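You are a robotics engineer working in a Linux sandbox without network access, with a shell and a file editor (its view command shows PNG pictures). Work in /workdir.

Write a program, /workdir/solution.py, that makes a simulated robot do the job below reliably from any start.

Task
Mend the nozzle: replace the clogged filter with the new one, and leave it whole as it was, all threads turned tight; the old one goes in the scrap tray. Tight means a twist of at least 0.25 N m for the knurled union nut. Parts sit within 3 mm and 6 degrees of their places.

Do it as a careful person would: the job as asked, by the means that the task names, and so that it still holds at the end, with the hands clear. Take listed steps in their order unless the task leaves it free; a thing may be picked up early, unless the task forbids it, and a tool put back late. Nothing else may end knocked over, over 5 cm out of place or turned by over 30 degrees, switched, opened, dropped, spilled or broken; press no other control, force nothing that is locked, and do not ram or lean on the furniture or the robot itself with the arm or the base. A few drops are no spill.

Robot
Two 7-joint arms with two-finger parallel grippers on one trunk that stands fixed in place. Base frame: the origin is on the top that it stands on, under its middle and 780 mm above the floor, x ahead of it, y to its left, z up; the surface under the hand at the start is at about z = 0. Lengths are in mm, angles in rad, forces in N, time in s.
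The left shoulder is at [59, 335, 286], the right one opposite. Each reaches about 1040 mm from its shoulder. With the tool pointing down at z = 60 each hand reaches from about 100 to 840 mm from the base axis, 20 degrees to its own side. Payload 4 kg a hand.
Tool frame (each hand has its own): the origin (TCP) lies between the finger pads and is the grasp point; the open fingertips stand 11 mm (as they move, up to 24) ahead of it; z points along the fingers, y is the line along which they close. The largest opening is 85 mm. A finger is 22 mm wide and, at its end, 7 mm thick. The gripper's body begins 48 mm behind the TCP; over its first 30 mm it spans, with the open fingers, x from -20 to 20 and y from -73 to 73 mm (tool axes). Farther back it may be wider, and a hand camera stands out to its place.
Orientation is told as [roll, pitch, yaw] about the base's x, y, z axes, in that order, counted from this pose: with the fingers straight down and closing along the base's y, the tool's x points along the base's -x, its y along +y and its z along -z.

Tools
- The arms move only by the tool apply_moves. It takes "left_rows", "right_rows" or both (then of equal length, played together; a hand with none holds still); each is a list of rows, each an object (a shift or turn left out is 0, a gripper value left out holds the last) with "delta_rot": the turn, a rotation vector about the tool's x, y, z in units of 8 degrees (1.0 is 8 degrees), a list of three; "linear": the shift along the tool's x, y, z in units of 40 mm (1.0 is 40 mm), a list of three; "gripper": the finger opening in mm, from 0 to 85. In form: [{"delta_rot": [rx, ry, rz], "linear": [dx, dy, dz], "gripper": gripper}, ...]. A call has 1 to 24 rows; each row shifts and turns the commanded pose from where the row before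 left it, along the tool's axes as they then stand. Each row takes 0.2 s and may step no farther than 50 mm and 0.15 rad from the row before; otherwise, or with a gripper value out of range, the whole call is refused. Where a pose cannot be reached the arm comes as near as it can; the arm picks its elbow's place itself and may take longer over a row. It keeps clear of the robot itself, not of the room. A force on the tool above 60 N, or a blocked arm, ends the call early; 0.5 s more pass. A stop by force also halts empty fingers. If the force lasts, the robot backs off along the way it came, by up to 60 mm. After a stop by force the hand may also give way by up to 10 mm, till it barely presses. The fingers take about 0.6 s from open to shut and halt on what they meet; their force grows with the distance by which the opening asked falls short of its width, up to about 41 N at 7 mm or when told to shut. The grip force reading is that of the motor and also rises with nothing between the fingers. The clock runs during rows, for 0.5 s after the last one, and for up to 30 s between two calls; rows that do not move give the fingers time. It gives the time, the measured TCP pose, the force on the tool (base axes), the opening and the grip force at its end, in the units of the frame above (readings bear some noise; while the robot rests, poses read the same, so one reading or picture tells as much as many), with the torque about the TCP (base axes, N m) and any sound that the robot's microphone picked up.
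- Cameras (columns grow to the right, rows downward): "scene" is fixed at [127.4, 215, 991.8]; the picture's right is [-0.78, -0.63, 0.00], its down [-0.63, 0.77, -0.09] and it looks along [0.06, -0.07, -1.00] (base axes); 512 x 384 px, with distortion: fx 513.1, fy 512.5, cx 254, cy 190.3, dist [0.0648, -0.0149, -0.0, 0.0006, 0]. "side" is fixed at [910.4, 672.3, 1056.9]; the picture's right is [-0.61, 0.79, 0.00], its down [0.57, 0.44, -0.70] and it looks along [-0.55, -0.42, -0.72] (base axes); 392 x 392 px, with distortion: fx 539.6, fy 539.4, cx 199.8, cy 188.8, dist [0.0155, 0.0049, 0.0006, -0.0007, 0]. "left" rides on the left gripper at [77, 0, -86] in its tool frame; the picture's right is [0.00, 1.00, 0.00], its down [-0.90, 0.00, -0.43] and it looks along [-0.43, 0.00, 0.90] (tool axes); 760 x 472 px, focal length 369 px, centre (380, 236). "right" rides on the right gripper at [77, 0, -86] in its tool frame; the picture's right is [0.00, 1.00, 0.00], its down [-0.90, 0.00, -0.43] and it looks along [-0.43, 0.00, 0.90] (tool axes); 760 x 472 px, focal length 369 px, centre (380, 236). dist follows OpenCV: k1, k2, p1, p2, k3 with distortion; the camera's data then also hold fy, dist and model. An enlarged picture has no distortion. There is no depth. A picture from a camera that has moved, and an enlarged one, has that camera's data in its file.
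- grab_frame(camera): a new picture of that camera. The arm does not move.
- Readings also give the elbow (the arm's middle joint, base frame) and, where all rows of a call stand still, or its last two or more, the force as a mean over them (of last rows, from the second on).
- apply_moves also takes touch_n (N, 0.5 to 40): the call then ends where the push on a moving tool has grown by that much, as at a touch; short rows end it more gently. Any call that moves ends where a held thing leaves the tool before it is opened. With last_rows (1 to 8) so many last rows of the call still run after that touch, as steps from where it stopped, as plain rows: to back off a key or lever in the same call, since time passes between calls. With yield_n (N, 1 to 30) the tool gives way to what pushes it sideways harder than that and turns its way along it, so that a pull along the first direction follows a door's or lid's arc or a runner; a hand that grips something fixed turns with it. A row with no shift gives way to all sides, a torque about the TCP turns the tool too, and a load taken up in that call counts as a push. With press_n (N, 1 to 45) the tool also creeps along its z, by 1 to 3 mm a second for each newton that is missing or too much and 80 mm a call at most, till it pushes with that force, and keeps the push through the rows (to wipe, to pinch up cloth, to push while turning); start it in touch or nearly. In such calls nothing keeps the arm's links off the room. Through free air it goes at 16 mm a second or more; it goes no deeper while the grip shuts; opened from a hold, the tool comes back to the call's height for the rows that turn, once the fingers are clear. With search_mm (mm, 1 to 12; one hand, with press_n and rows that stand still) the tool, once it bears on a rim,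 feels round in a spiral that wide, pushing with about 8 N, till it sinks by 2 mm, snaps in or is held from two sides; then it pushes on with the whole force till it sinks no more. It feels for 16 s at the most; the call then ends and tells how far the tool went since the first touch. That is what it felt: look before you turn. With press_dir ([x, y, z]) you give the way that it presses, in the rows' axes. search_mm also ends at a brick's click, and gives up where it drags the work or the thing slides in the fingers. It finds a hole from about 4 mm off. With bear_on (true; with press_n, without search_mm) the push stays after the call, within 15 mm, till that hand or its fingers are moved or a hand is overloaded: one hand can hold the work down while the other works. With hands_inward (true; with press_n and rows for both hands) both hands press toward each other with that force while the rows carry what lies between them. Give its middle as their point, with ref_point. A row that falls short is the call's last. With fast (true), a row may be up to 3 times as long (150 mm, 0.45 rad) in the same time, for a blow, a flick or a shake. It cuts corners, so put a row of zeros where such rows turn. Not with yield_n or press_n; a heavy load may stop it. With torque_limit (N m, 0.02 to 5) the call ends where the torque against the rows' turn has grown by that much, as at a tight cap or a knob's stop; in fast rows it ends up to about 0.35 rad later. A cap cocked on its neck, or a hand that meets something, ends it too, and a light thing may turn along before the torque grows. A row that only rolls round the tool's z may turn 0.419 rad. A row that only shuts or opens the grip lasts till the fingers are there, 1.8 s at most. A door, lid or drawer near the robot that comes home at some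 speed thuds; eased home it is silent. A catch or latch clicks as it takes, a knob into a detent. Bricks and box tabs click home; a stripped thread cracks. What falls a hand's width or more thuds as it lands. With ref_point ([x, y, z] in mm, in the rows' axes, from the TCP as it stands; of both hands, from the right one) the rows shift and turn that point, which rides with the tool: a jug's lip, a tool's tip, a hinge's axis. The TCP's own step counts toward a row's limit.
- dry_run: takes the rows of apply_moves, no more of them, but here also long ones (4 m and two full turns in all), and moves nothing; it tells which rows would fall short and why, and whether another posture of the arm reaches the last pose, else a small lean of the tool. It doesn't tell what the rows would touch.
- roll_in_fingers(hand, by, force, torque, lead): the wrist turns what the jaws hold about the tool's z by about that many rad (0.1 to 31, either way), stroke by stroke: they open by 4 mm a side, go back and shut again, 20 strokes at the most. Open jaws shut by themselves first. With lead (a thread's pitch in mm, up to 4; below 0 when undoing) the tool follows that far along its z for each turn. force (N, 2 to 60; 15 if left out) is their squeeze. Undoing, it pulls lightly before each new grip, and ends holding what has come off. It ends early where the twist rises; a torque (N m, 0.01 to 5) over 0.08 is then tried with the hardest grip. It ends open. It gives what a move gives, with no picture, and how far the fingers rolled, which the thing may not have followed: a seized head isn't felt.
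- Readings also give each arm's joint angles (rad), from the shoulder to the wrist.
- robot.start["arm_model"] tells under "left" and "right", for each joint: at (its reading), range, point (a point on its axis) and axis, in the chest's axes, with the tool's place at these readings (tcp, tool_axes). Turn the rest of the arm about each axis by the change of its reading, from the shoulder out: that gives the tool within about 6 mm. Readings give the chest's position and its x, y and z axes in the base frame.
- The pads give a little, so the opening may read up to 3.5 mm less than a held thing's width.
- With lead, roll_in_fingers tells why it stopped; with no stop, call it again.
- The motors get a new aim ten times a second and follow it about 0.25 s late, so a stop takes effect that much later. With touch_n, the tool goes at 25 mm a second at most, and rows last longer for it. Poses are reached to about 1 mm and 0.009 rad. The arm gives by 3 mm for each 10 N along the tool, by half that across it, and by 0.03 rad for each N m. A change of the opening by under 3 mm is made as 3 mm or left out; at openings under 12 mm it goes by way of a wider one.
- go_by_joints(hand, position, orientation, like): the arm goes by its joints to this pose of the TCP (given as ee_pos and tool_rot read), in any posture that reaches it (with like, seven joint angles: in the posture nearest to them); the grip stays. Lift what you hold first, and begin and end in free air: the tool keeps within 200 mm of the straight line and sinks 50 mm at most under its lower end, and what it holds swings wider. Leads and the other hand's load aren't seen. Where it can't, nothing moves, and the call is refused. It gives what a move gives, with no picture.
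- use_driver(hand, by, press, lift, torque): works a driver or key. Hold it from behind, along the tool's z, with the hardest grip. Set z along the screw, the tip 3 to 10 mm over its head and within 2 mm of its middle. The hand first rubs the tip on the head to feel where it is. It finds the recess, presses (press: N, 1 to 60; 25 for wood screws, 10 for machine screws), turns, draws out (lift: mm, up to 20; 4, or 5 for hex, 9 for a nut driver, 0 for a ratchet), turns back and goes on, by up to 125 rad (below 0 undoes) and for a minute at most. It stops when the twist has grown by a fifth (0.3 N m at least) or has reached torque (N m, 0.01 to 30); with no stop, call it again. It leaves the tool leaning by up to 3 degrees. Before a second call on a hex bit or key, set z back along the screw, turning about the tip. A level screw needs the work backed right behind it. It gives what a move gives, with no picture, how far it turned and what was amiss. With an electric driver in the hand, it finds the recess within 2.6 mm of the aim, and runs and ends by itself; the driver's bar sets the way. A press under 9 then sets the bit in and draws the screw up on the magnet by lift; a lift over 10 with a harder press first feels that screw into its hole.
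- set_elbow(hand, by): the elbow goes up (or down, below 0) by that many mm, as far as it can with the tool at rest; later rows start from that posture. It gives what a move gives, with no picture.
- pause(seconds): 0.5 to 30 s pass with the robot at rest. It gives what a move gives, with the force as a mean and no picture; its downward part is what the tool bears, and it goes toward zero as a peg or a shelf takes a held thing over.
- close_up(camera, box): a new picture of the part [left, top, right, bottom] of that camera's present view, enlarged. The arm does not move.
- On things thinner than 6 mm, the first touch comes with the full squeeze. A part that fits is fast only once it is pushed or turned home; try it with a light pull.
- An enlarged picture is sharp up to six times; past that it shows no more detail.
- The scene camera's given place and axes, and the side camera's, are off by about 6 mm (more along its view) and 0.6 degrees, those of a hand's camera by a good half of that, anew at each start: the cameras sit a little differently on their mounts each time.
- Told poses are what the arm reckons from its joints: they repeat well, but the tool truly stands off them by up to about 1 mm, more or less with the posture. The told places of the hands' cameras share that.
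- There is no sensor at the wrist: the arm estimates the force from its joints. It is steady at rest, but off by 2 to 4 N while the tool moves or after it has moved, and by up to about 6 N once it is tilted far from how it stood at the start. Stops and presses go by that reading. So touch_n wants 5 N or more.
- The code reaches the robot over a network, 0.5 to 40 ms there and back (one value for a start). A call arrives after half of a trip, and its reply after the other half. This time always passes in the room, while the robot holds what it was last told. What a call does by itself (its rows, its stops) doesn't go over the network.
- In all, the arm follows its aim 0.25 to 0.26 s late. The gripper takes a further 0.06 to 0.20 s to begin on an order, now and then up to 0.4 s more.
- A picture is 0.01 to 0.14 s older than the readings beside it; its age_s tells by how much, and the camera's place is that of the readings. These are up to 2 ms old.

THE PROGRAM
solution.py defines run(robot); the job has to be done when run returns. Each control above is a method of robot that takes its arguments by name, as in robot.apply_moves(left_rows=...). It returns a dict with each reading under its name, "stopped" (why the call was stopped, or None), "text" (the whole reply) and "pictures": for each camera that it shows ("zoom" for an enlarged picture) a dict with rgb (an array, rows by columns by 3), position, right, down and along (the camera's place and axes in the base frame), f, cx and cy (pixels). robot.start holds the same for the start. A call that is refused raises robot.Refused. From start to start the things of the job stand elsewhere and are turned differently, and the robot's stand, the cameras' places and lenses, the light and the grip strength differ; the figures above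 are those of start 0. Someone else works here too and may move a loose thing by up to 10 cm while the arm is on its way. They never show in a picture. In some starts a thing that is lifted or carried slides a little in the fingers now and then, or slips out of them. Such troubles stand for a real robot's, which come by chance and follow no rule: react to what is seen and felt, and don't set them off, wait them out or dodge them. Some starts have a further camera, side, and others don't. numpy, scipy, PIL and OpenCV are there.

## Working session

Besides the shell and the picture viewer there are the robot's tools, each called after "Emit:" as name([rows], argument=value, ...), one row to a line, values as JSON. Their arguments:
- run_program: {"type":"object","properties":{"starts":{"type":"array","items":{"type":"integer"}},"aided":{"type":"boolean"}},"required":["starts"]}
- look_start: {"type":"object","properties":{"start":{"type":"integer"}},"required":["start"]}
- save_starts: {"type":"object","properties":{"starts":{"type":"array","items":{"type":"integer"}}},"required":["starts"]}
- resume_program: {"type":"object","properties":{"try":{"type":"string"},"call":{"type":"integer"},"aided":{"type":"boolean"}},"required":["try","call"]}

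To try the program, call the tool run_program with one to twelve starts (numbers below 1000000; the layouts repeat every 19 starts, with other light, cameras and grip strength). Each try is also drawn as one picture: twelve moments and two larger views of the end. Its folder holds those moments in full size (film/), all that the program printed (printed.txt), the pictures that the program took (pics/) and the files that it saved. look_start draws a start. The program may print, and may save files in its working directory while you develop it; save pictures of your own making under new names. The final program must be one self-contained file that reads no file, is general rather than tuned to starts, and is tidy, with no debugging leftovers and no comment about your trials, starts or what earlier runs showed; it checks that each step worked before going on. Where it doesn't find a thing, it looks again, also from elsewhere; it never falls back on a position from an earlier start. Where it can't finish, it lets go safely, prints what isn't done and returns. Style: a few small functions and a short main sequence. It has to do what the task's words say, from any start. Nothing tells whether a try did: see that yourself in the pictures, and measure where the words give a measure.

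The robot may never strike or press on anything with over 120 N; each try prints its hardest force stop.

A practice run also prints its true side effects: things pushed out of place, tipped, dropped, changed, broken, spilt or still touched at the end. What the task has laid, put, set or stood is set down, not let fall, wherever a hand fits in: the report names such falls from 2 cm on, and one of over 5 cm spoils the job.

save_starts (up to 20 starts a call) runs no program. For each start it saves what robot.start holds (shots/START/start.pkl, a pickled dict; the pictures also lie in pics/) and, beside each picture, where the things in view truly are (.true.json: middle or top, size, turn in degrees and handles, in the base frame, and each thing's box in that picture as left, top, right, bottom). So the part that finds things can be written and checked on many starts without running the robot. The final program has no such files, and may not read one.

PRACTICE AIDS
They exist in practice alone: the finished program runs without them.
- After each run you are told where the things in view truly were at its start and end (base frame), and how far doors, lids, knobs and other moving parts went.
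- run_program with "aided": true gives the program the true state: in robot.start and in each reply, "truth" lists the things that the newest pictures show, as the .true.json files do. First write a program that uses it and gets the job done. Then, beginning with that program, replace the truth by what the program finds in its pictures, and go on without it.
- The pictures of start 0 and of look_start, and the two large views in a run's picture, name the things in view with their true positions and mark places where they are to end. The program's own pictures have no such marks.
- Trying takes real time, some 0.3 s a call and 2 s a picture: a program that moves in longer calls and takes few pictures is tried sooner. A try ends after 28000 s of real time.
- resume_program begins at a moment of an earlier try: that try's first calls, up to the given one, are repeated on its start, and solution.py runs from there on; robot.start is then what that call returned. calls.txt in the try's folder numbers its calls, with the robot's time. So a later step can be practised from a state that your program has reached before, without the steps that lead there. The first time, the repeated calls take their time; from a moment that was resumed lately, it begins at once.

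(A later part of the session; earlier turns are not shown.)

```bash
cd /workdir; cat > dev/mont.py <<'E'
import cv2,numpy as np,sys
def mont(ims,cols,out,size=None,labels=None):
    if size is None: size=(max(i.shape[1] for i in ims),max(i.shape[0] for i in ims))
    L=[]
    for n,i in enumerate(ims):
        k=min(size[0]/i.shape[1],size[1]/i.shape[0])
        i=cv2.resize(i,None,fx=k,fy=k,interpolation=cv2.INTER_AREA if k<1 else cv2.INTER_CUBIC)[:size[1],:size[0]]
        c=np.zeros((size[1],size[0],3),np.uint8); c[:i.shape[0],:i.shape[1]]=i
        if labels: cv2.putText(c,str(labels[n]),(3,15),0,0.5,(0,255,255),1)
        L.append(c)
    while len(L)%cols: L.append(np.zeros_like(L[0]))
    cv2.imwrite(out,np.vstack([np.hstack(L[i:i+cols]) for i in range(0,len(L),cols)]))
if __name__=='__main__':
    out,cols=sys.argv[1],int(sys.argv[2]); fs=sys.argv[3:]
    size=None
    if 'x' in fs[0] and fs[0][0].isdigit() and '/' not in fs[0] and '.' not in fs[0]:
        size=tuple(map(int,fs[0].split('x'))); fs=fs[1:]
    mont([cv2.imread(f) for f in fs],cols,out,size,[f[-36:] for f in fs])
E
python3 dev/mont.py /tmp/a.png 3 $(for i in 0 1 2 3 4 5 6 7 8; do echo shots/$i/pics/000_scene.png; done); python3 dev/mont.py /tmp/b.png 3 $(for i in 9 10 11 12 13 14 15 16 17 18 19; do echo shots/$i/pics/000_scene.png; done)
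```

```text
(no output)
```

View /tmp/a.png

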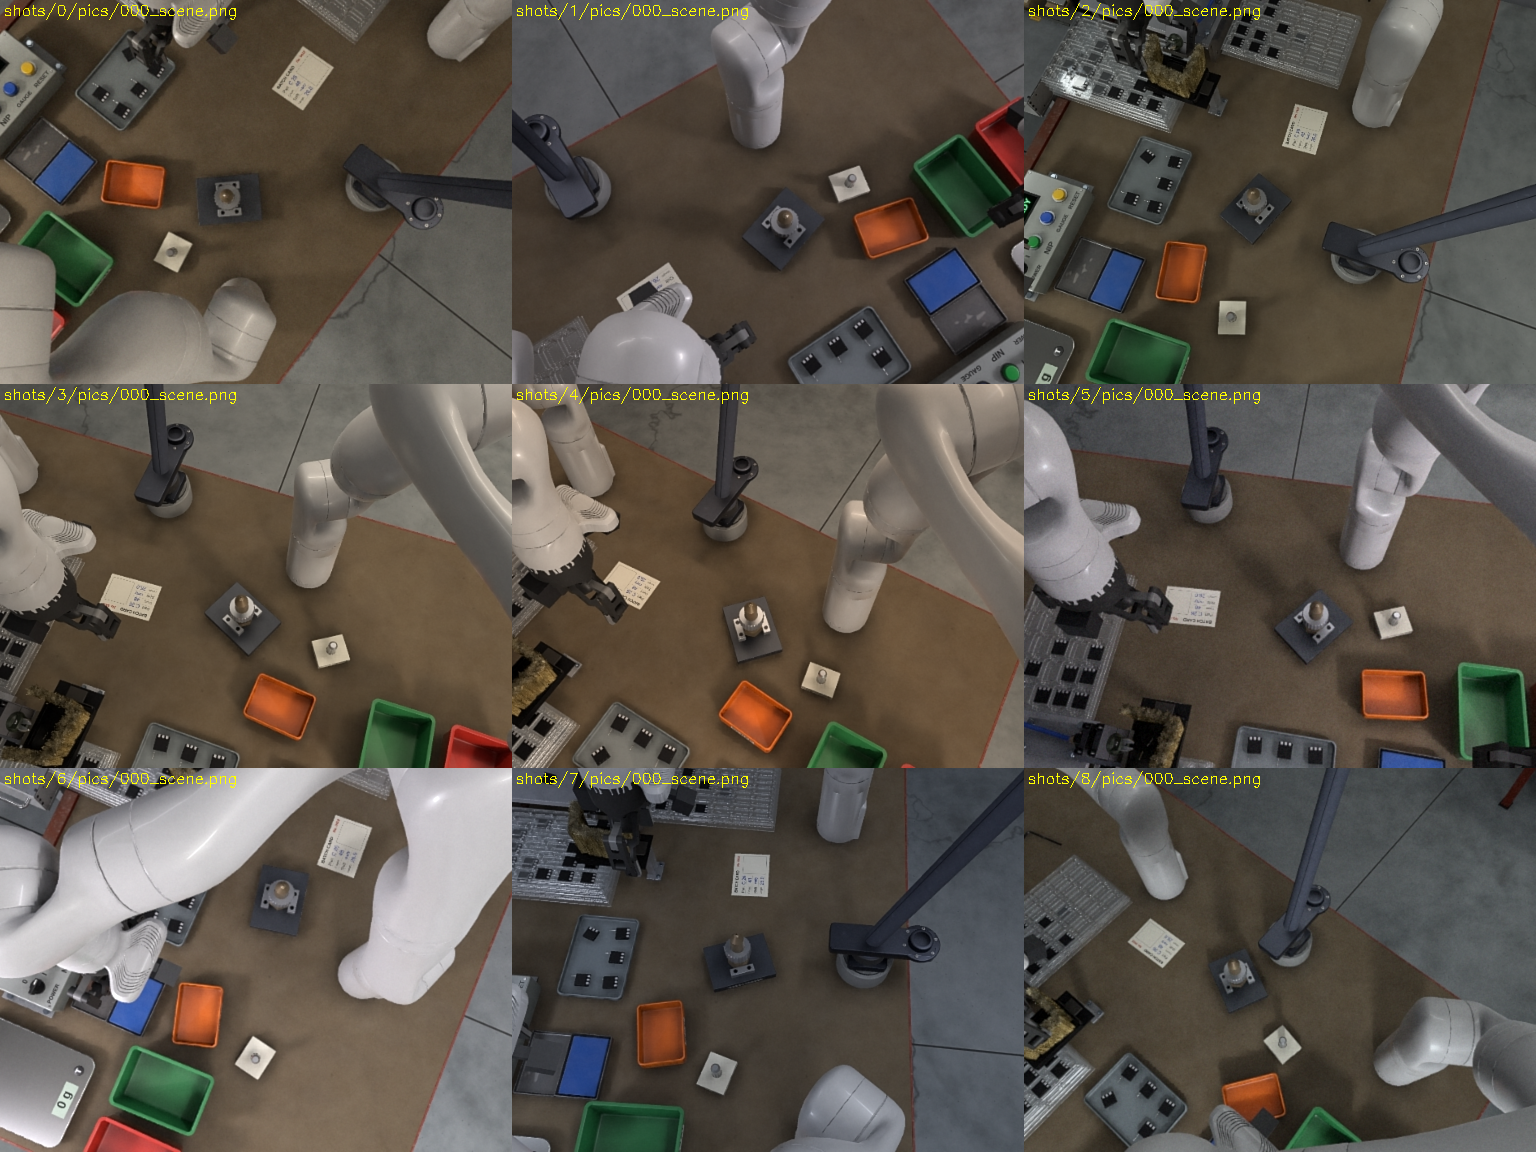

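View /tmp/b.png

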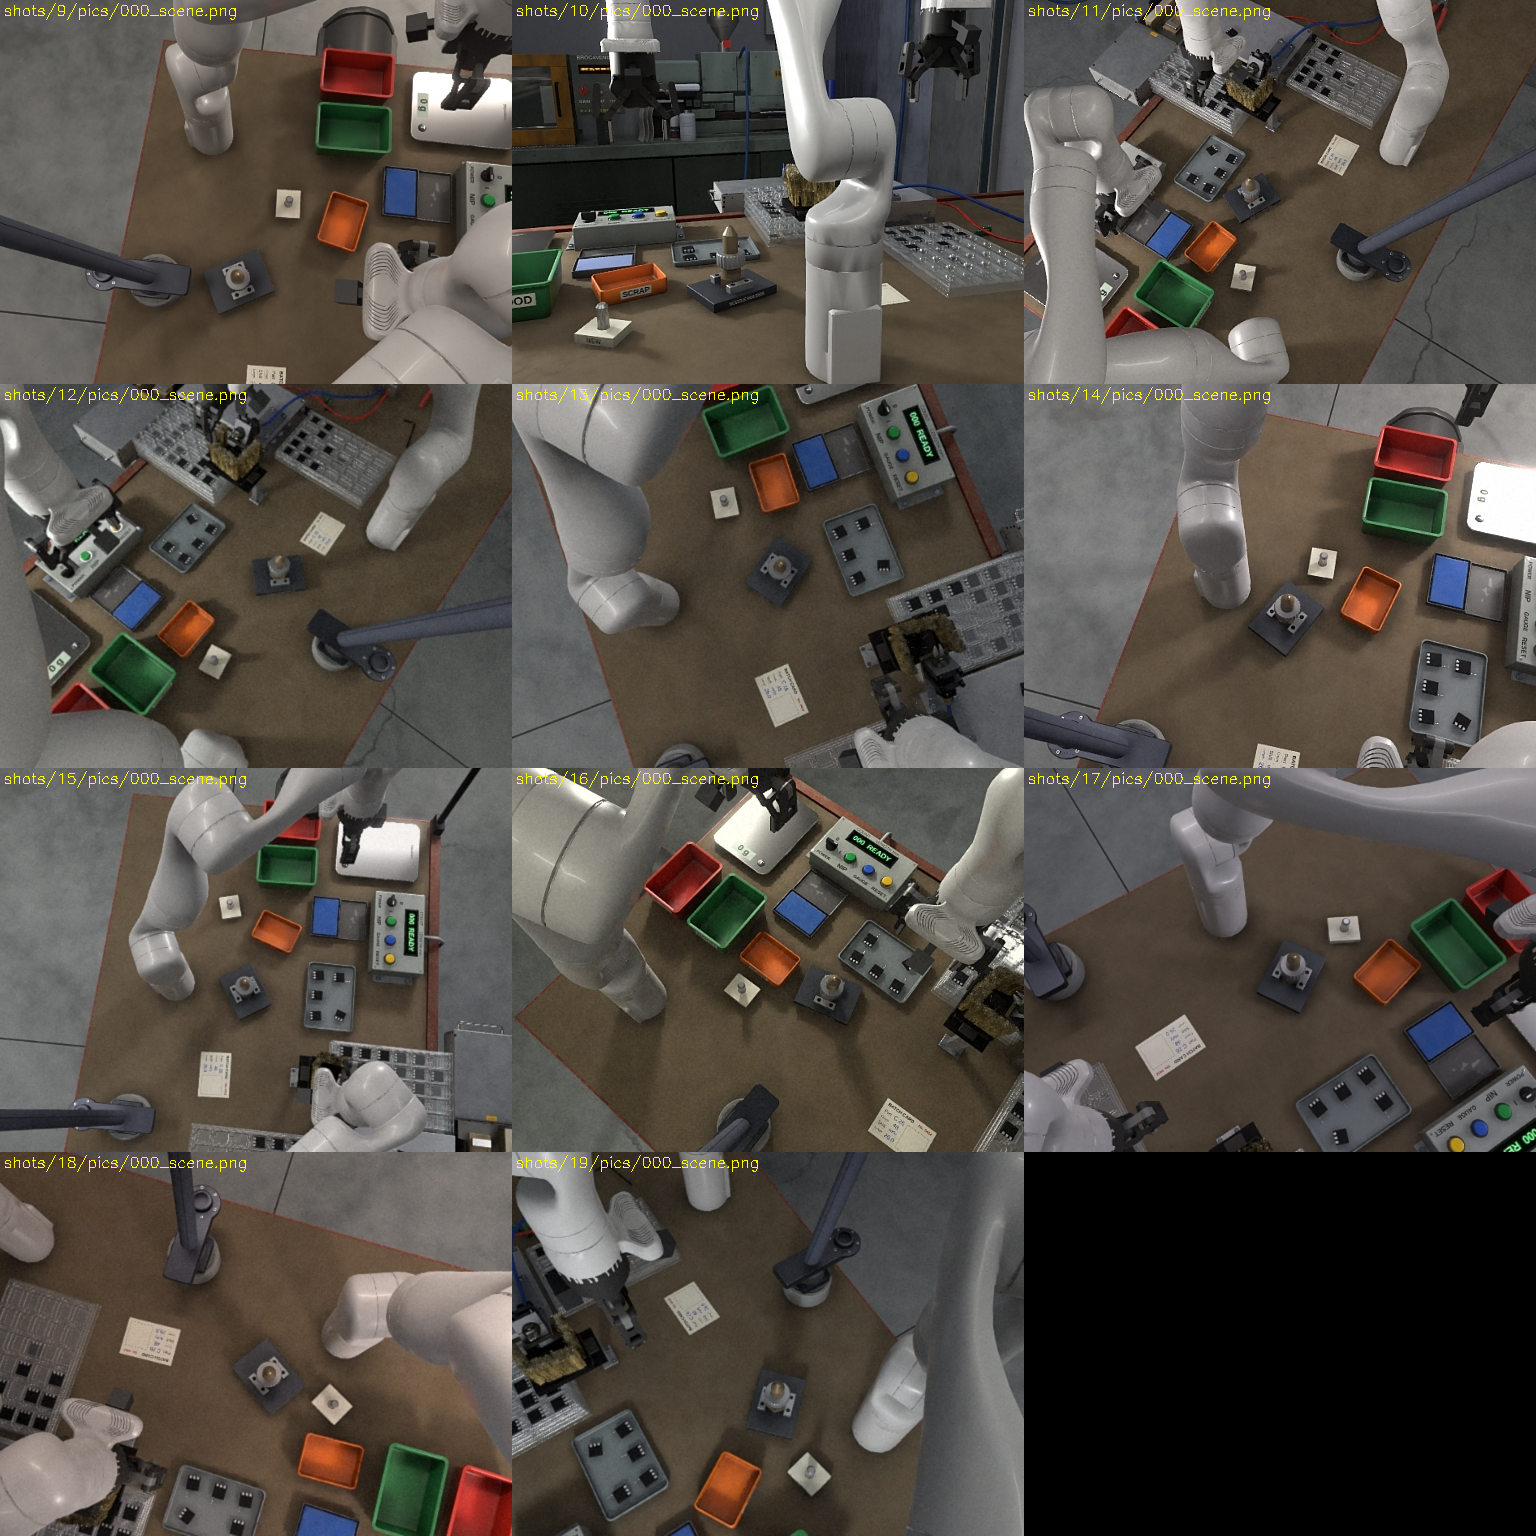

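```bash
cd /workdir; cat > dev/base.py <<'E'
import numpy as np, cv2, json, pickle
from scipy.spatial.transform import Rotation as Rot
DOWN=np.diag([-1.,1.,-1.])
def rot_of(rpy): return Rot.from_euler('xyz',rpy).as_matrix()@DOWN
def rpy_of(R): return Rot.from_matrix(R@DOWN).as_euler('xyz')
class Arm:
    def __init__(s,robot,side,reply=None):
        s.robot,s.side=robot,side
        s.take(reply or robot.start); s.sync()
    def take(s,r):
        s.r=r; h=s.side
        s.pos=np.array(r[h+'_ee_pos'],float); s.R=rot_of(r[h+'_tool_rot'])
        s.opening=r[h+'_opening']; s.force=np.array(r[h+'_contact_force']); s.torque=np.array(r[h+'_wrist_torque']); s.q=np.array(r[h+'_joint angles'])
        return r
    def sync(s): s.cp,s.cR=s.pos.copy(),s.R.copy()
    def rows(s,p,R=None,step=45,turn=0.14,grip=None):
        R=s.cR if R is None else R
        p=np.array(p,float)
        rv=Rot.from_matrix(s.cR.T@R).as_rotvec()
        n=max(1,int(np.ceil(np.linalg.norm(p-s.cp)/step)),int(np.ceil(np.linalg.norm(rv)/turn)))
        out=[];Rk=s.cR
        for k in range(n):
            row={'linear':list(Rk.T@(p-s.cp)/n/40),'delta_rot':list(np.degrees(rv)/n/8)}
            if grip is not None: row['gripper']=grip
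            out.append(row); Rk=Rk@Rot.from_rotvec(rv/n).as_matrix()
        s.cp,s.cR=p,R
        return out
    def play(s,rows,**kw):
        for i in range(0,len(rows),24):
            r=s.take(s.robot.apply_moves(**{s.side+'_rows':rows[i:i+24]},**kw))
            if r['stopped']:
                print('STOP',r['stopped']); s.sync(); break
        return r
    def go(s,p,R=None,step=45,grip=None,**kw):
        return s.play(s.rows(p,R,step,grip=grip),**kw)
    def grip(s,w): return s.play([{'gripper':w}])
    def show(s,tag=''):
        print(tag,'t',s.r['time_s'],'pos',s.pos,'cmd',s.cp.round(1),'rpy',s.r[s.side+'_tool_rot'],'open',s.opening,'gf',s.r[s.side+'_gripper_force'],'F',s.force,'T',s.torque,'q',s.q,list(s.r.get('pictures',{})))
def truth(r):
    return {t['name']:t for t in r.get('truth',[]) if 'bristle' not in t['name']}
E
cat > dev/e1.py <<'E'
def run(robot):
    T=truth(robot.start); print(T.keys())
    a=Arm(robot,'left')
    n=np.array(T['knurled union nut']['centre']); f=np.array(T['new filter']['centre'])
    Y=lambda y: rot_of([0,0,y])
    a.go([300,300,300],Y(0)); a.show(); print(a.r['text'])
    a.go([n[0],n[1],220],Y(0)); a.show()
    robot.grab_frame(camera='left')
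    a.go([n[0],n[1],150],Y(0)); a.show()
    r=robot.grab_frame(camera='left'); print(r['text'])
    r=robot.close_up(camera='left',box=[280,150,480,350]); print(r['text'], {k:v for k,v in r['pictures']['zoom'].items() if k!='rgb'}, r['pictures']['zoom']['rgb'].shape)
    r=robot.close_up(camera='side',box=[190,190,256,256]); print(r['text'])
    r=robot.close_up(camera='side',box=[233,230,299,296])
    a.go([f[0],f[1],150],Y(0)); a.show()
    a.go([f[0],f[1],80],Y(0)); a.show()
    robot.grab_frame(camera='left')
    r=robot.close_up(camera='left',box=[280,180,480,380])
    print(r['time_s'])
E
cat dev/base.py dev/e1.py > solution.py
```

```text
(no output)
```

Emit:
run_program(starts=[0], aided=true)

```text
start 0: the program crashed; ended at 8 s after 12 calls; force stops 0; side effects: none; picture: runs/002_start0/film.png
truly, at the start (base frame, mm): nozzle holder middle [198.0, 192.0, 32.0], turned -137.0 degrees; new filter middle [218.0, 335.0, 27.0], turned -78.0 degrees; nozzle tip middle [198.0, 192.0, 93.0], turned -137.0 degrees; knurled union nut middle [198.0, 192.0, 65.0], turned -137.0 degrees; scrap tray top [355.0, 282.0, 4.0], turned -149.0 degrees; first left bristle tips middle [483.0, -31.0, 148.0], slid to -0.0 (shut 0.0, open 28.0); first near bristle tips middle [464.0, -56.0, 147.0], slid to -0.0 (shut 0.0, open 28.0); second left bristle tips middle [517.0, -35.0, 148.0], slid to -0.0 (shut 0.0, open 28.0); second near bristle tips middle [464.0, -88.0, 147.0], slid to -0.0 (shut 0.0, open 28.0); first left bristle tuft middle [483.0, -31.0, 116.0], turned to 0.0 degrees (shut 0.0, open 50.0); first near bristle tuft middle [464.0, -56.0, 115.0], turned to 0.0 degrees (shut 0.0, open 50.0); far nipper jaw middle [517.0, -82.0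, 171.0], turned to 7.0 degrees (shut 0.0, open 7.0); second left bristle tuft middle [517.0, -35.0, 116.0], turned to 0.0 degrees (shut 0.0, open 50.0); second near bristle tuft middle [464.0, -88.0, 115.0], turned to -0.0 degrees (shut 0.0, open 50.0); first far bristle tips middle [546.0, -50.0, 148.0], slid to -0.0 (shut 0.0, open 28.0); second far bristle tips middle [552.0, -81.0, 148.0], slid to -0.0 (shut 0.0, open 28.0)
truly, at the end (base frame, mm): nozzle holder middle [198.0, 192.0, 32.0], turned -137.0 degrees; new filter middle [218.0, 335.0, 27.0], turned -78.0 degrees; nozzle tip middle [198.0, 192.0, 93.0], turned -137.0 degrees; knurled union nut middle [198.0, 192.0, 65.0], turned -137.0 degrees; scrap tray top [355.0, 282.0, 4.0], turned -149.0 degrees; filter stand middle [218.0, 335.0, 7.0], turned -78.0 degrees; orange tray middle [355.0, 282.0, 14.0], turned -149.0 degrees; first left bristle tips middle [483.0, -31.0, 148.0], slid to -0.0 (shut 0.0, open 28.0); first near bristle tips middle [464.0, -56.0, 147.0], slid to -0.0 (shut 0.0, open 28.0); second left bristle tips middle [517.0, -35.0, 148.0], slid to -0.0 (shut 0.0, open 28.0); second near bristle tips middle [464.0, -88.0, 147.0], slid to -0.0 (shut 0.0, open 28.0); first left bristle tuft middle [483.0, -31.0, 116.0], turned to 0.0 degrees (shut 0.0, open 50.0); first near bristle tuft middle [464.0, -56.0, 115.0], turned to 0.0 degrees (shut 0.0, open 50.0); far nipper jaw middle [517.0, -82.0, 171.0], turned to 7.0 degrees (shut 0.0, open 7.0); second left bristle tuft middle [517.0, -35.0, 116.0], turned to 0.0 degrees (shut 0.0, open 50.0); second near bristle tuft middle [464.0, -88.0, 115.0], turned to -0.0 degrees (shut 0.0, open 50.0)
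truly, parts that move: first left bristle tips slides from 0 (shut) to 28 (open) mm: -0 at the start, -0 to -0 on the way, -0 at the end; first near bristle tips slides from 0 (shut) to 28 (open) mm: -0 at the start, -0 to -0 on the way, -0 at the end; second left bristle tips slides from 0 (shut) to 28 (open) mm: -0 at the start, -0 to -0 on the way, -0 at the end; second near bristle tips slides from 0 (shut) to 28 (open) mm: -0 at the start, -0 to -0 on the way, -0 at the end; first left bristle tuft turns from 0 (shut) to 50 (open) degrees: 0 at the start, 0 to 0 on the way, 0 at the end; first near bristle tuft turns from 0 (shut) to 50 (open) degrees: 0 at the start, 0 to 0 on the way, 0 at the end; far nipper jaw turns from 0 (shut) to 7 (open) degrees: 7 at the start, 7 to 7 on the way, 7 at the end; second left bristle tuft turns from 0 (shut) to 50 (open) degrees: 0 at the start, 0 to 0 on the way, 0 at the end
ter', 'nozzle tip', 'knurled union nut', 'scrap tray', 'far nipper jaw'])
 t 3.3 pos [300.1 300.4 300.1] cmd [300. 300. 300.] rpy [0.002, 0.0, 0.0] open 85.2 gf 0.0 F [-0.3  0.1 -1.2] T [ 0.01 -0.19  0.02] q [-0.749 -0.173 -0.712  1.991 -0.115  1.283 -3.063] []
time_s: 3.3
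left_ee_pos: [300.1, 300.4, 300.1]
left_tool_rot: [0.002, 0.0, 0.0]
left_contact_force: [-0.3, 0.1, -1.2]
left_wrist_torque: [0.01, -0.19, 0.02]
left_opening: 85.2
left_gripper_force: 0.0
left_joint angles: [-0.749, -0.173, -0.712, 1.991, -0.115, 1.283, -3.063]
left_elbow: [-1.1, 283.0, 699.9]
right_ee_pos: [371.9, 59.0, 301.3]
right_tool_rot: [0.0, 0.0, -0.002]
right_contact_force: [-0.1, -0.1, 0.3]
right_wrist_torque: [0.01, -0.02, 0.01]
right_opening: 85.2
right_gripper_force: 0.0
right_joint angles: [0.913, 0.463, 0.035, 1.272, -0.016, 1.405, 2.26]
right_elbow: [179.1, -184.0, 662.1]
left joints allow a turn about the tool's z of: [6.283, 0.0]
chest position: [-0.1, 0.1, 285.9]
chest axes: [[1.0, 0.0, 0.0], [0.0, 1.0, 0.0], [0.0, 0.0, 1.0]]
 t 4.6 pos [198.  191.9 219.7] cmd [198. 192. 220.] rpy [0.007, -0.003, 0.001] open 85.2 gf 0.0 F [ 0.6  0.7 -0.9] T [ 0.06 -0.04  0.14] q [-0.979 -0.677 -0.976  2.288 -0.56   1.316 -2.866] []
 t 5.6 pos [198.1 192.3 149.6] cmd [198. 192. 150.] rpy [0.002, 0.003, 0.0] open 85.2 gf 0.0 F [-1.1 -0.3 -0.7] T [ 0.09 -0.31  0.14] q [-1.204 -0.77  -1.183  2.447 -0.77   1.182 -2.635] []
taken
2.36 times; it has an f, cx and cy of its own {'position': array([120.3, 191.3, 236.7]), 'right': array([7.0e-04, 1.0e+00, 1.1e-03]), 'down': array([ 0.9043, -0.0011,  0.427 ]), 'along': array([ 4.270e-01,  7.000e-04, -9.043e-01]), 'f': 870.3, 'cx': 380.0, 'cy': 203.0, 'age_s': 0.046} (472, 760, 3)
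5.94 times; it has an f, cx and cy of its own
 t 7.5 pos [212.3 288.8 150.9] cmd [218. 335. 150.] rpy [-0.002, 0.001, 0.0] open 85.2 gf 0.0 F [ 0.1  0.2 -0.8] T [ 0.01 -0.18  0.1 ] q [-1.276 -0.335 -1.145  2.531 -0.431  0.803 -2.679] []
 t 8.2 pos [213.4 289.2 149.2] cmd [218. 335.  80.] rpy [-0.002, 0.001, 0.0] open 85.2 gf 0.1 F [ 0.5  0.6 -0.6] T [-0.01 -0.03  0.14] q [-1.265 -0.298 -1.169  2.532 -0.4    0.771 -2.735] []
Traceback (most recent call last):
  File "solution.py", line 58, in run
    print(r['time_s'])
          ~^^^^^^^^^^
KeyError: 'time_s'
```

```bash
cd /workdir; ls -R runs/002_start0; cat runs/002_start0/calls.txt; python3 dev/mont.py /tmp/a.png 2 760x472 runs/002_start0/pics/0*[1-9]_*.png runs/002_start0/pics/010*.png
```

```text
runs/002_start0:
calls.txt
film
film.png
pics
printed.txt
solution.py

runs/002_start0/film:
00_0s.png
01_0s.png
02_0s.png
03_6s.png
04_6s.png
05_6s.png
06_6s.png
07_6s.png
08_6s.png
09_8s.png
10_8s.png
11_8s.png

runs/002_start0/pics:
000_left.json
000_left.png
000_right.json
000_right.png
000_scene.json
000_scene.png
000_side.json
000_side.png
003_left.json
003_left.png
006_left.json
006_left.png
007_zoom.json
007_zoom.png
008_zoom.json
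008_zoom.png
009_zoom.json
009_zoom.png
012_left.json
012_left.png
013_zoom.json
013_zoom.png
1 3.3 s apply_moves
2 4.6 s apply_moves
3 4.6 s grab_frame
4 5.6 s apply_moves
5 5.6 s grab_frame
6 5.6 s close_up
7 5.7 s close_up
8 5.7 s close_up
9 7.5 s apply_moves
10 8.2 s apply_moves
11 8.2 s grab_frame
12 8.2 s close_up[ WARN:0@0.094] global loadsave.cpp:275 findDecoder imread_('runs/002_start0/pics/010*.png'): can't open/read file: check file path/integrity
Traceback (most recent call last):
  File "/workdir/dev/mont.py", line 18, in <module>
    mont([cv2.imread(f) for f in fs],cols,out,size,[f[-36:] for f in fs])
    ~~~~^^^^^^^^^^^^^^^^^^^^^^^^^^^^^^^^^^^^^^^^^^^^^^^^^^^^^^^^^^^^^^^^^
  File "/workdir/dev/mont.py", line 6, in mont
    k=min(size[0]/i.shape[1],size[1]/i.shape[0])
                  ^^^^^^^
AttributeError: 'NoneType' object has no attribute 'shape'
```

View /workdir/runs/002_start0/film.png

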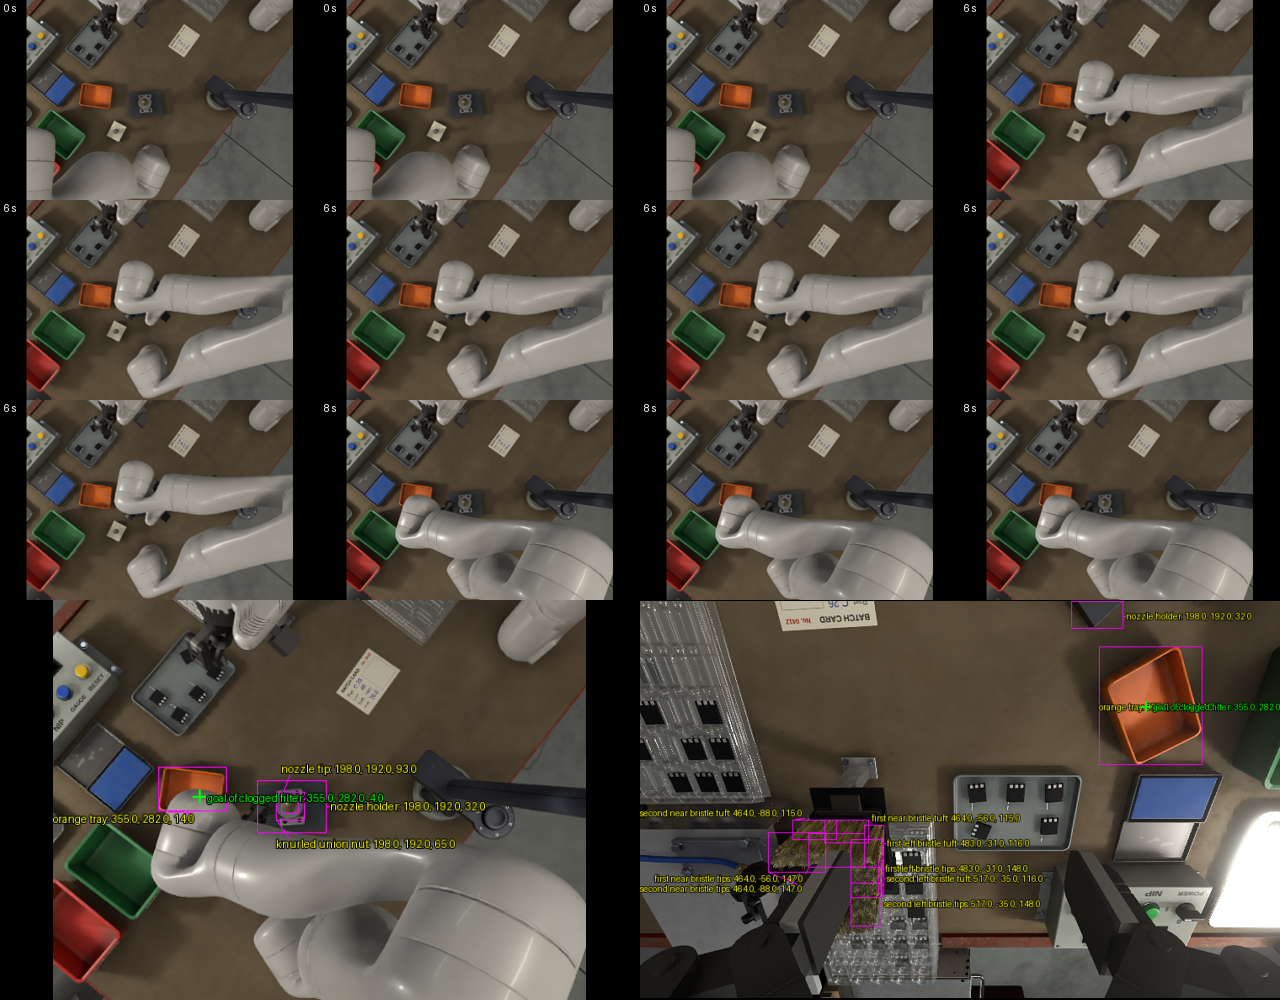

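```bash
cd /workdir; python3 dev/mont.py /tmp/a.png 2 760x472 runs/002_start0/pics/0{03,06,07,08,09,12}_*.png
```

```text
(no output)
```

View /tmp/a.png

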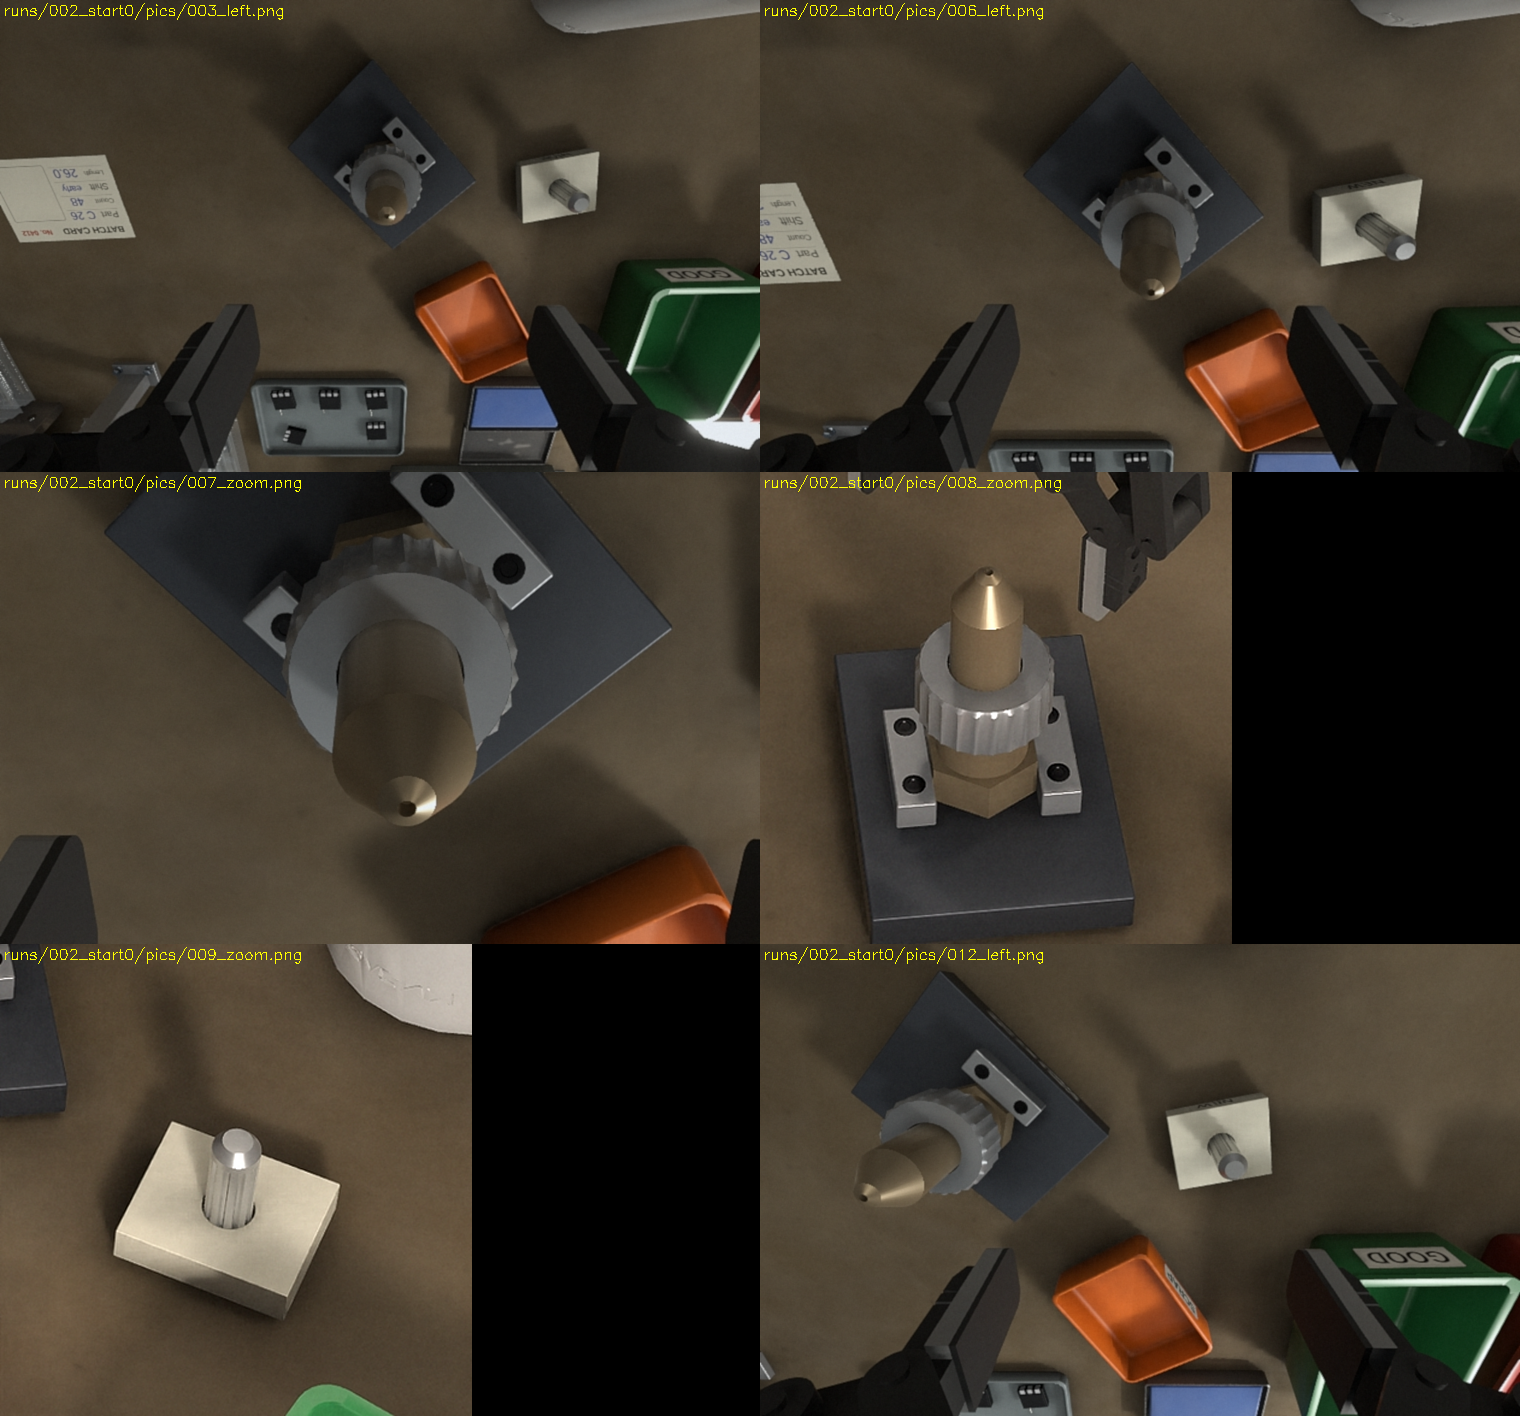

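```bash
cd /workdir; cat > dev/e2.py <<'E'
def tr(r,tag=''):
    for k,t in truth(r).items():
        if any(w in k for w in('filter','nozzle','nut')): print('   ',tag,{a:b for a,b in t.items() if a!='box'})
def extra(r): print('   TEXT',[l for l in r['text'].split('\n') if not l.startswith(('left_','right_','chest','time_s'))])
def run(robot):
    T=truth(robot.start)
    a=Arm(robot,'right')
    n=np.array(T['knurled union nut']['centre']); f=np.array(T['new filter']['centre'])
    Y=lambda y: rot_of([0,0,y])
    a.go([n[0],n[1],200],Y(1.0),grip=70); a.show(); extra(a.r)
    a.go([n[0],n[1],90],Y(1.0)); a.show()
    a.go([n[0],n[1],77],Y(1.0),touch_n=8); a.show()
    tr(robot.grab_frame(camera='right'))
    robot.close_up(camera='side',box=[190,180,256,246])
    a.grip(40); a.show('grip')
    robot.close_up(camera='side',box=[190,180,256,246])
    for i in range(8):
        r=a.take(robot.roll_in_fingers(hand='right',by=-3.14,force=30,lead=-2)); a.sync(); a.show('roll'); extra(r); print(r['stopped'],[k for k in r if not k.startswith(('left_','right_'))])
        tr(robot.grab_frame(camera='right'))
        if a.opening<47 and r['right_gripper_force']>3: break
    robot.close_up(camera='side',box=[190,180,256,246])
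E
cat dev/base.py dev/e2.py > solution.py
```

```text
(no output)
```

Emit:
run_program(starts=[0], aided=true)

```text
start 0: the program ran to its end; ended at 184 s after 24 calls; force stops 0; side effects: none; picture: runs/003_start0/film.png
truly, at the start (base frame, mm): nozzle holder middle [198.0, 192.0, 32.0], turned -137.0 degrees; new filter middle [218.0, 335.0, 27.0], turned -78.0 degrees; nozzle tip middle [198.0, 192.0, 93.0], turned -137.0 degrees; knurled union nut middle [198.0, 192.0, 65.0], turned -137.0 degrees; scrap tray top [355.0, 282.0, 4.0], turned -149.0 degrees; first left bristle tips middle [483.0, -31.0, 148.0], slid to -0.0 (shut 0.0, open 28.0); first near bristle tips middle [464.0, -56.0, 147.0], slid to -0.0 (shut 0.0, open 28.0); second left bristle tips middle [517.0, -35.0, 148.0], slid to -0.0 (shut 0.0, open 28.0); second near bristle tips middle [464.0, -88.0, 147.0], slid to -0.0 (shut 0.0, open 28.0); first left bristle tuft middle [483.0, -31.0, 116.0], turned to 0.0 degrees (shut 0.0, open 50.0); first near bristle tuft middle [464.0, -56.0, 115.0], turned to 0.0 degrees (shut 0.0, open 50.0); far nipper jaw middle [517.0, -82.0, 171.0], turned to 7.0 degrees (shut 0.0, open 7.0); second left bristle tuft middle [517.0, -35.0, 116.0], turned to 0.0 degrees (shut 0.0, open 50.0); second near bristle tuft middle [464.0, -88.0, 115.0], turned to -0.0 degrees (shut 0.0, open 50.0); first far bristle tips middle [546.0, -50.0, 148.0], slid to -0.0 (shut 0.0, open 28.0); second far bristle tips middle [552.0, -81.0, 148.0], slid to -0.0 (shut 0.0, open 28.0)
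truly, at the end (base frame, mm): nozzle holder middle [198.0, 192.0, 32.0], turned -137.0 degrees; new filter middle [218.0, 335.0, 27.0], turned -78.0 degrees; nozzle tip middle [198.0, 192.0, 93.0], turned -137.0 degrees; knurled union nut middle [198.0, 192.0, 73.0], turned -138.0 degrees; scrap tray top [355.0, 282.0, 4.0], turned -149.0 degrees; filter stand middle [218.0, 335.0, 7.0], turned -78.0 degrees; orange tray middle [355.0, 282.0, 14.0], turned -149.0 degrees; raw component middle [468.0, 187.0, 7.0], turned -83.0 degrees; raw component middle [468.0, 135.0, 7.0], turned -89.0 degrees; batch card middle [235.0, -85.0, 0.0], turned -87.0 degrees; reject bin middle [360.0, 590.0, 30.0], turned -90.0 degrees; parts scale tare button middle [514.0, 495.0, 19.0], slid to -0.0 (shut 0.0, open 2.0); raw component middle [468.0, 83.0, 7.0], turned -83.0 degrees; good bin middle [360.0, 460.0, 30.0], turned -88.0 degrees; parts tray middle [500.0, 135.0, 6.0], turned -90.0 degrees; parts scale middle [600.0, 550.0, 9.0], turned -90.0 degrees
truly, parts that move: first left bristle tips slides from 0 (shut) to 28 (open) mm: -0 at the start, -0 to -0 on the way, -0 at the end; first near bristle tips slides from 0 (shut) to 28 (open) mm: -0 at the start, -0 to -0 on the way, -0 at the end; second left bristle tips slides from 0 (shut) to 28 (open) mm: -0 at the start, -0 to -0 on the way, -0 at the end; second near bristle tips slides from 0 (shut) to 28 (open) mm: -0 at the start, -0 to -0 on the way, -0 at the end; first left bristle tuft turns from 0 (shut) to 50 (open) degrees: 0 at the start, 0 to 0 on the way, 0 at the end; first near bristle tuft turns from 0 (shut) to 50 (open) degrees: 0 at the start, 0 to 0 on the way, 0 at the end; far nipper jaw turns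 from 0 (shut) to 7 (open) degrees: 7 at the start, 7 to 7 on the way, 7 at the end; second left bristle tuft turns from 0 (shut) to 50 (open) degrees: 0 at the start, 0 to 0 on the way, 0 at the end
 'tilt': 0, 'foot_top_z': [64.0, 121.0]}
     {'name': 'knurled union nut', 'centre': [198.0, 192.0, 71.0], 'size': [46.0, 46.0, 22.0], 'yaw': -138.0, 'tilt': 0, 'foot_top_z': [60.0, 82.0]}
     {'name': 'filter stand', 'centre': [218.0, 335.0, 7.0], 'size': [60.0, 50.0, 14.0], 'yaw': -78.0, 'tilt': 0, 'foot_top_z': [0.0, 14.0]}
roll t 162.7 pos [197.7 192.3  84. ] cmd [197.7 192.3  84. ] rpy [0.002, 0.003, 1.004] open 66.7 gf 0.0 F [-1.1 -0.6  0. ] T [ 0.08 -0.3   0.07] q [ 0.873  0.949 -0.843  1.442  0.749  1.093  2.286] []
   TEXT ['fingers rolled: -3.142', 'strokes: 2']
None ['stopped', 'text', 'time_s', 'chest position', 'chest axes', 'fingers rolled', 'strokes', 'truth', 'pictures']
     {'name': 'nozzle holder', 'centre': [198.0, 192.0, 32.0], 'size': [120.0, 90.0, 64.0], 'yaw': -137.0, 'tilt': 0, 'foot_top_z': [0.0, 64.0]}
     {'name': 'new filter', 'centre': [218.0, 335.0, 27.0], 'size': [16.0, 16.0, 46.0], 'yaw': -78.0, 'tilt': 0, 'foot_top_z': [4.0, 50.0]}
     {'name': 'nozzle tip', 'centre': [198.0, 192.0, 93.0], 'size': [31.0, 31.0, 57.0], 'yaw': -137.0, 'tilt': 0, 'foot_top_z': [64.0, 121.0]}
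     {'name': 'knurled union nut', 'centre': [198.0, 192.0, 72.0], 'size': [46.0, 46.0, 22.0], 'yaw': 42.0, 'tilt': 0, 'foot_top_z': [61.0, 83.0]}
     {'name': 'filter stand', 'centre': [218.0, 335.0, 7.0], 'size': [60.0, 50.0, 14.0], 'yaw': -78.0, 'tilt': 0, 'foot_top_z': [0.0, 14.0]}
roll t 184.0 pos [197.5 192.1  85.1] cmd [197.5 192.1  85.1] rpy [-0.004, 0.002, 1.004] open 66.7 gf 0.0 F [ 0.  -1.9 -0.8] T [ 0.33 -0.03 -0.13] q [ 0.871  0.951 -0.853  1.443  0.763  1.1    2.276] []
   TEXT ['fingers rolled: -3.142', 'strokes: 2']
None ['stopped', 'text', 'time_s', 'chest position', 'chest axes', 'fingers rolled', 'strokes', 'truth', 'pictures']
     {'name': 'nozzle holder', 'centre': [198.0, 192.0, 32.0], 'size': [120.0, 90.0, 64.0], 'yaw': -137.0, 'tilt': 0, 'foot_top_z': [0.0, 64.0]}
     {'name': 'new filter', 'centre': [218.0, 335.0, 27.0], 'size': [16.0, 16.0, 46.0], 'yaw': -78.0, 'tilt': 0, 'foot_top_z': [4.0, 50.0]}
     {'name': 'nozzle tip', 'centre': [198.0, 192.0, 93.0], 'size': [31.0, 31.0, 57.0], 'yaw': -137.0, 'tilt': 0, 'foot_top_z': [64.0, 121.0]}
     {'name': 'knurled union nut', 'centre': [198.0, 192.0, 73.0], 'size': [46.0, 46.0, 22.0], 'yaw': -138.0, 'tilt': 0, 'foot_top_z': [62.0, 84.0]}
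     {'name': 'filter stand', 'centre': [218.0, 335.0, 7.0], 'size': [60.0, 50.0, 14.0], 'yaw': -78.0, 'tilt': 0, 'foot_top_z': [0.0, 14.0]}
```

```bash
cd /workdir; grep -v -e "'new filter'" -e "filter stand" -e "nozzle holder" -e "'nozzle tip" -e "^None" runs/003_start0/printed.txt | cut -c1-260 | head -22; ls runs/003_start0/pics/*zoom.png; python3 dev/mont.py /tmp/a.png 3 472x472 runs/003_start0/pics/*zoom.png
```

```text
 t 2.2 pos [197.6 192.2 199.7] cmd [198. 192. 200.] rpy [-0.005, 0.005, 1.003] open 70.3 gf 0.0 F [-0.4 -1.9 -0.2] T [ 0.38 -0.19  0.05] q [ 1.187  0.649 -0.225  1.306  0.148  1.21   2.724] []
   TEXT ["right joints allow a turn about the tool's z of: [5.585, -0.873]"]
 t 3.3 pos [197.5 191.9  89.5] cmd [198. 192.  90.] rpy [-0.002, 0.002, 1.002] open 70.3 gf 0.2 F [-0.8 -0.5  1.4] T [ 0.05 -0.12 -0.15] q [ 1.194  0.777 -0.204  1.456  0.18   0.93   2.695] []
 t 4.3 pos [197.8 191.7  76.3] cmd [198. 192.  77.] rpy [-0.002, 0.002, 1.002] open 70.3 gf 0.0 F [ 0.1 -2.4  2.5] T [ 0.47 -0.15  0.03] q [ 1.194  0.796 -0.202  1.468  0.187  0.899  2.69 ] []
     {'name': 'knurled union nut', 'centre': [198.0, 192.0, 65.0], 'size': [46.0, 46.0, 22.0], 'yaw': -137.0, 'tilt': 0, 'foot_top_z': [54.0, 76.0]}
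grip t 6.0 pos [197.7 191.8  76.5] cmd [198. 192.  77.] rpy [-0.002, 0.0, 1.004] open 44.4 gf 23.9 F [-0.1 -1.5  2.6] T [ 0.25 -0.35  0.18] q [ 1.194  0.796 -0.204  1.468  0.187  0.897  2.69 ] []
roll t 35.5 pos [198.5 192.3  76.8] cmd [198.5 192.3  76.8] rpy [0.026, 0.002, 0.985] open 66.7 gf 0.1 F [ 0.1 -1.  -0.2] T [ 0.19 -0.07 -0.1 ] q [ 1.021  0.843 -0.489  1.466  0.421  0.932  2.506] []
   TEXT ['fingers rolled: -3.142', 'strokes: 3']
     {'name': 'knurled union nut', 'centre': [198.0, 192.0, 66.0], 'size': [46.0, 46.0, 22.0], 'yaw': 41.0, 'tilt': 0, 'foot_top_z': [55.0, 77.0]}
roll t 56.6 pos [197.  191.7  77.8] cmd [197.  191.7  77.8] rpy [-0.011, 0.005, 0.988] open 66.7 gf 0.0 F [ 0.4 -1.7  0.4] T [0.39 0.   0.06] q [ 0.991  0.874 -0.597  1.449  0.55   0.997  2.403] []
   TEXT ['fingers rolled: -3.142', 'strokes: 2']
     {'name': 'knurled union nut', 'centre': [198.0, 192.0, 67.0], 'size': [46.0, 46.0, 22.0], 'yaw': -138.0, 'tilt': 0, 'foot_top_z': [56.0, 78.0]}
roll t 77.6 pos [198.4 193.   79.1] cmd [198.4 193.   79.1] rpy [0.0, 0.0, 0.993] open 66.7 gf 0.0 F [ 0.6 -1.6 -0.2] T [ 0.1   0.08 -0.13] q [ 0.942  0.899 -0.686  1.449  0.623  1.018  2.36 ] []
   TEXT ['fingers rolled: -3.142', 'strokes: 2']
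     {'name': 'knurled union nut', 'centre': [198.0, 192.0, 68.0], 'size': [46.0, 46.0, 22.0], 'yaw': 42.0, 'tilt': 0, 'foot_top_z': [57.0, 79.0]}
roll t 98.9 pos [197.1 191.2  80.2] cmd [197.1 191.2  80.2] rpy [-0.003, 0.0, 0.99] open 66.7 gf 0.1 F [-1.4  0.5 -1.2] T [-0.05 -0.23  0.04] q [ 0.916  0.915 -0.745  1.454  0.675  1.042  2.318] []
   TEXT ['fingers rolled: -3.142', 'strokes: 2']
     {'name': 'knurled union nut', 'centre': [198.0, 192.0, 69.0], 'size': [46.0, 46.0, 22.0], 'yaw': -138.0, 'tilt': 0, 'foot_top_z': [58.0, 80.0]}
roll t 120.2 pos [198.2 192.9  81.6] cmd [198.2 192.9  81.6] rpy [0.002, -0.003, 0.993] open 66.7 gf 0.0 F [ 0.  -2.6  0.2] T [ 0.38 -0.23  0.01] q [ 0.895  0.93  -0.789  1.45   0.712  1.056  2.3  ] []
   TEXT ['fingers rolled: -3.142', 'strokes: 2']
     {'name': 'knurled union nut', 'centre': [198.0, 192.0, 70.0], 'size': [46.0, 46.0, 22.0], 'yaw': 42.0, 'tilt': 0, 'foot_top_z': [59.0, 81.0]}
roll t 141.5 pos [197.6 191.3  83. ] cmd [197.6 191.3  83. ] rpy [0.004, 0.0, 1.0] open 66.7 gf 0.1 F [ 0.4 -0.6 -0.2] T [ 0.16 -0.02  0.  ] q [ 0.88   0.939 -0.822  1.45   0.735  1.073  2.29 ] []
runs/003_start0/pics/005_zoom.png
runs/003_start0/pics/008_zoom.png
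runs/003_start0/pics/033_zoom.png
```

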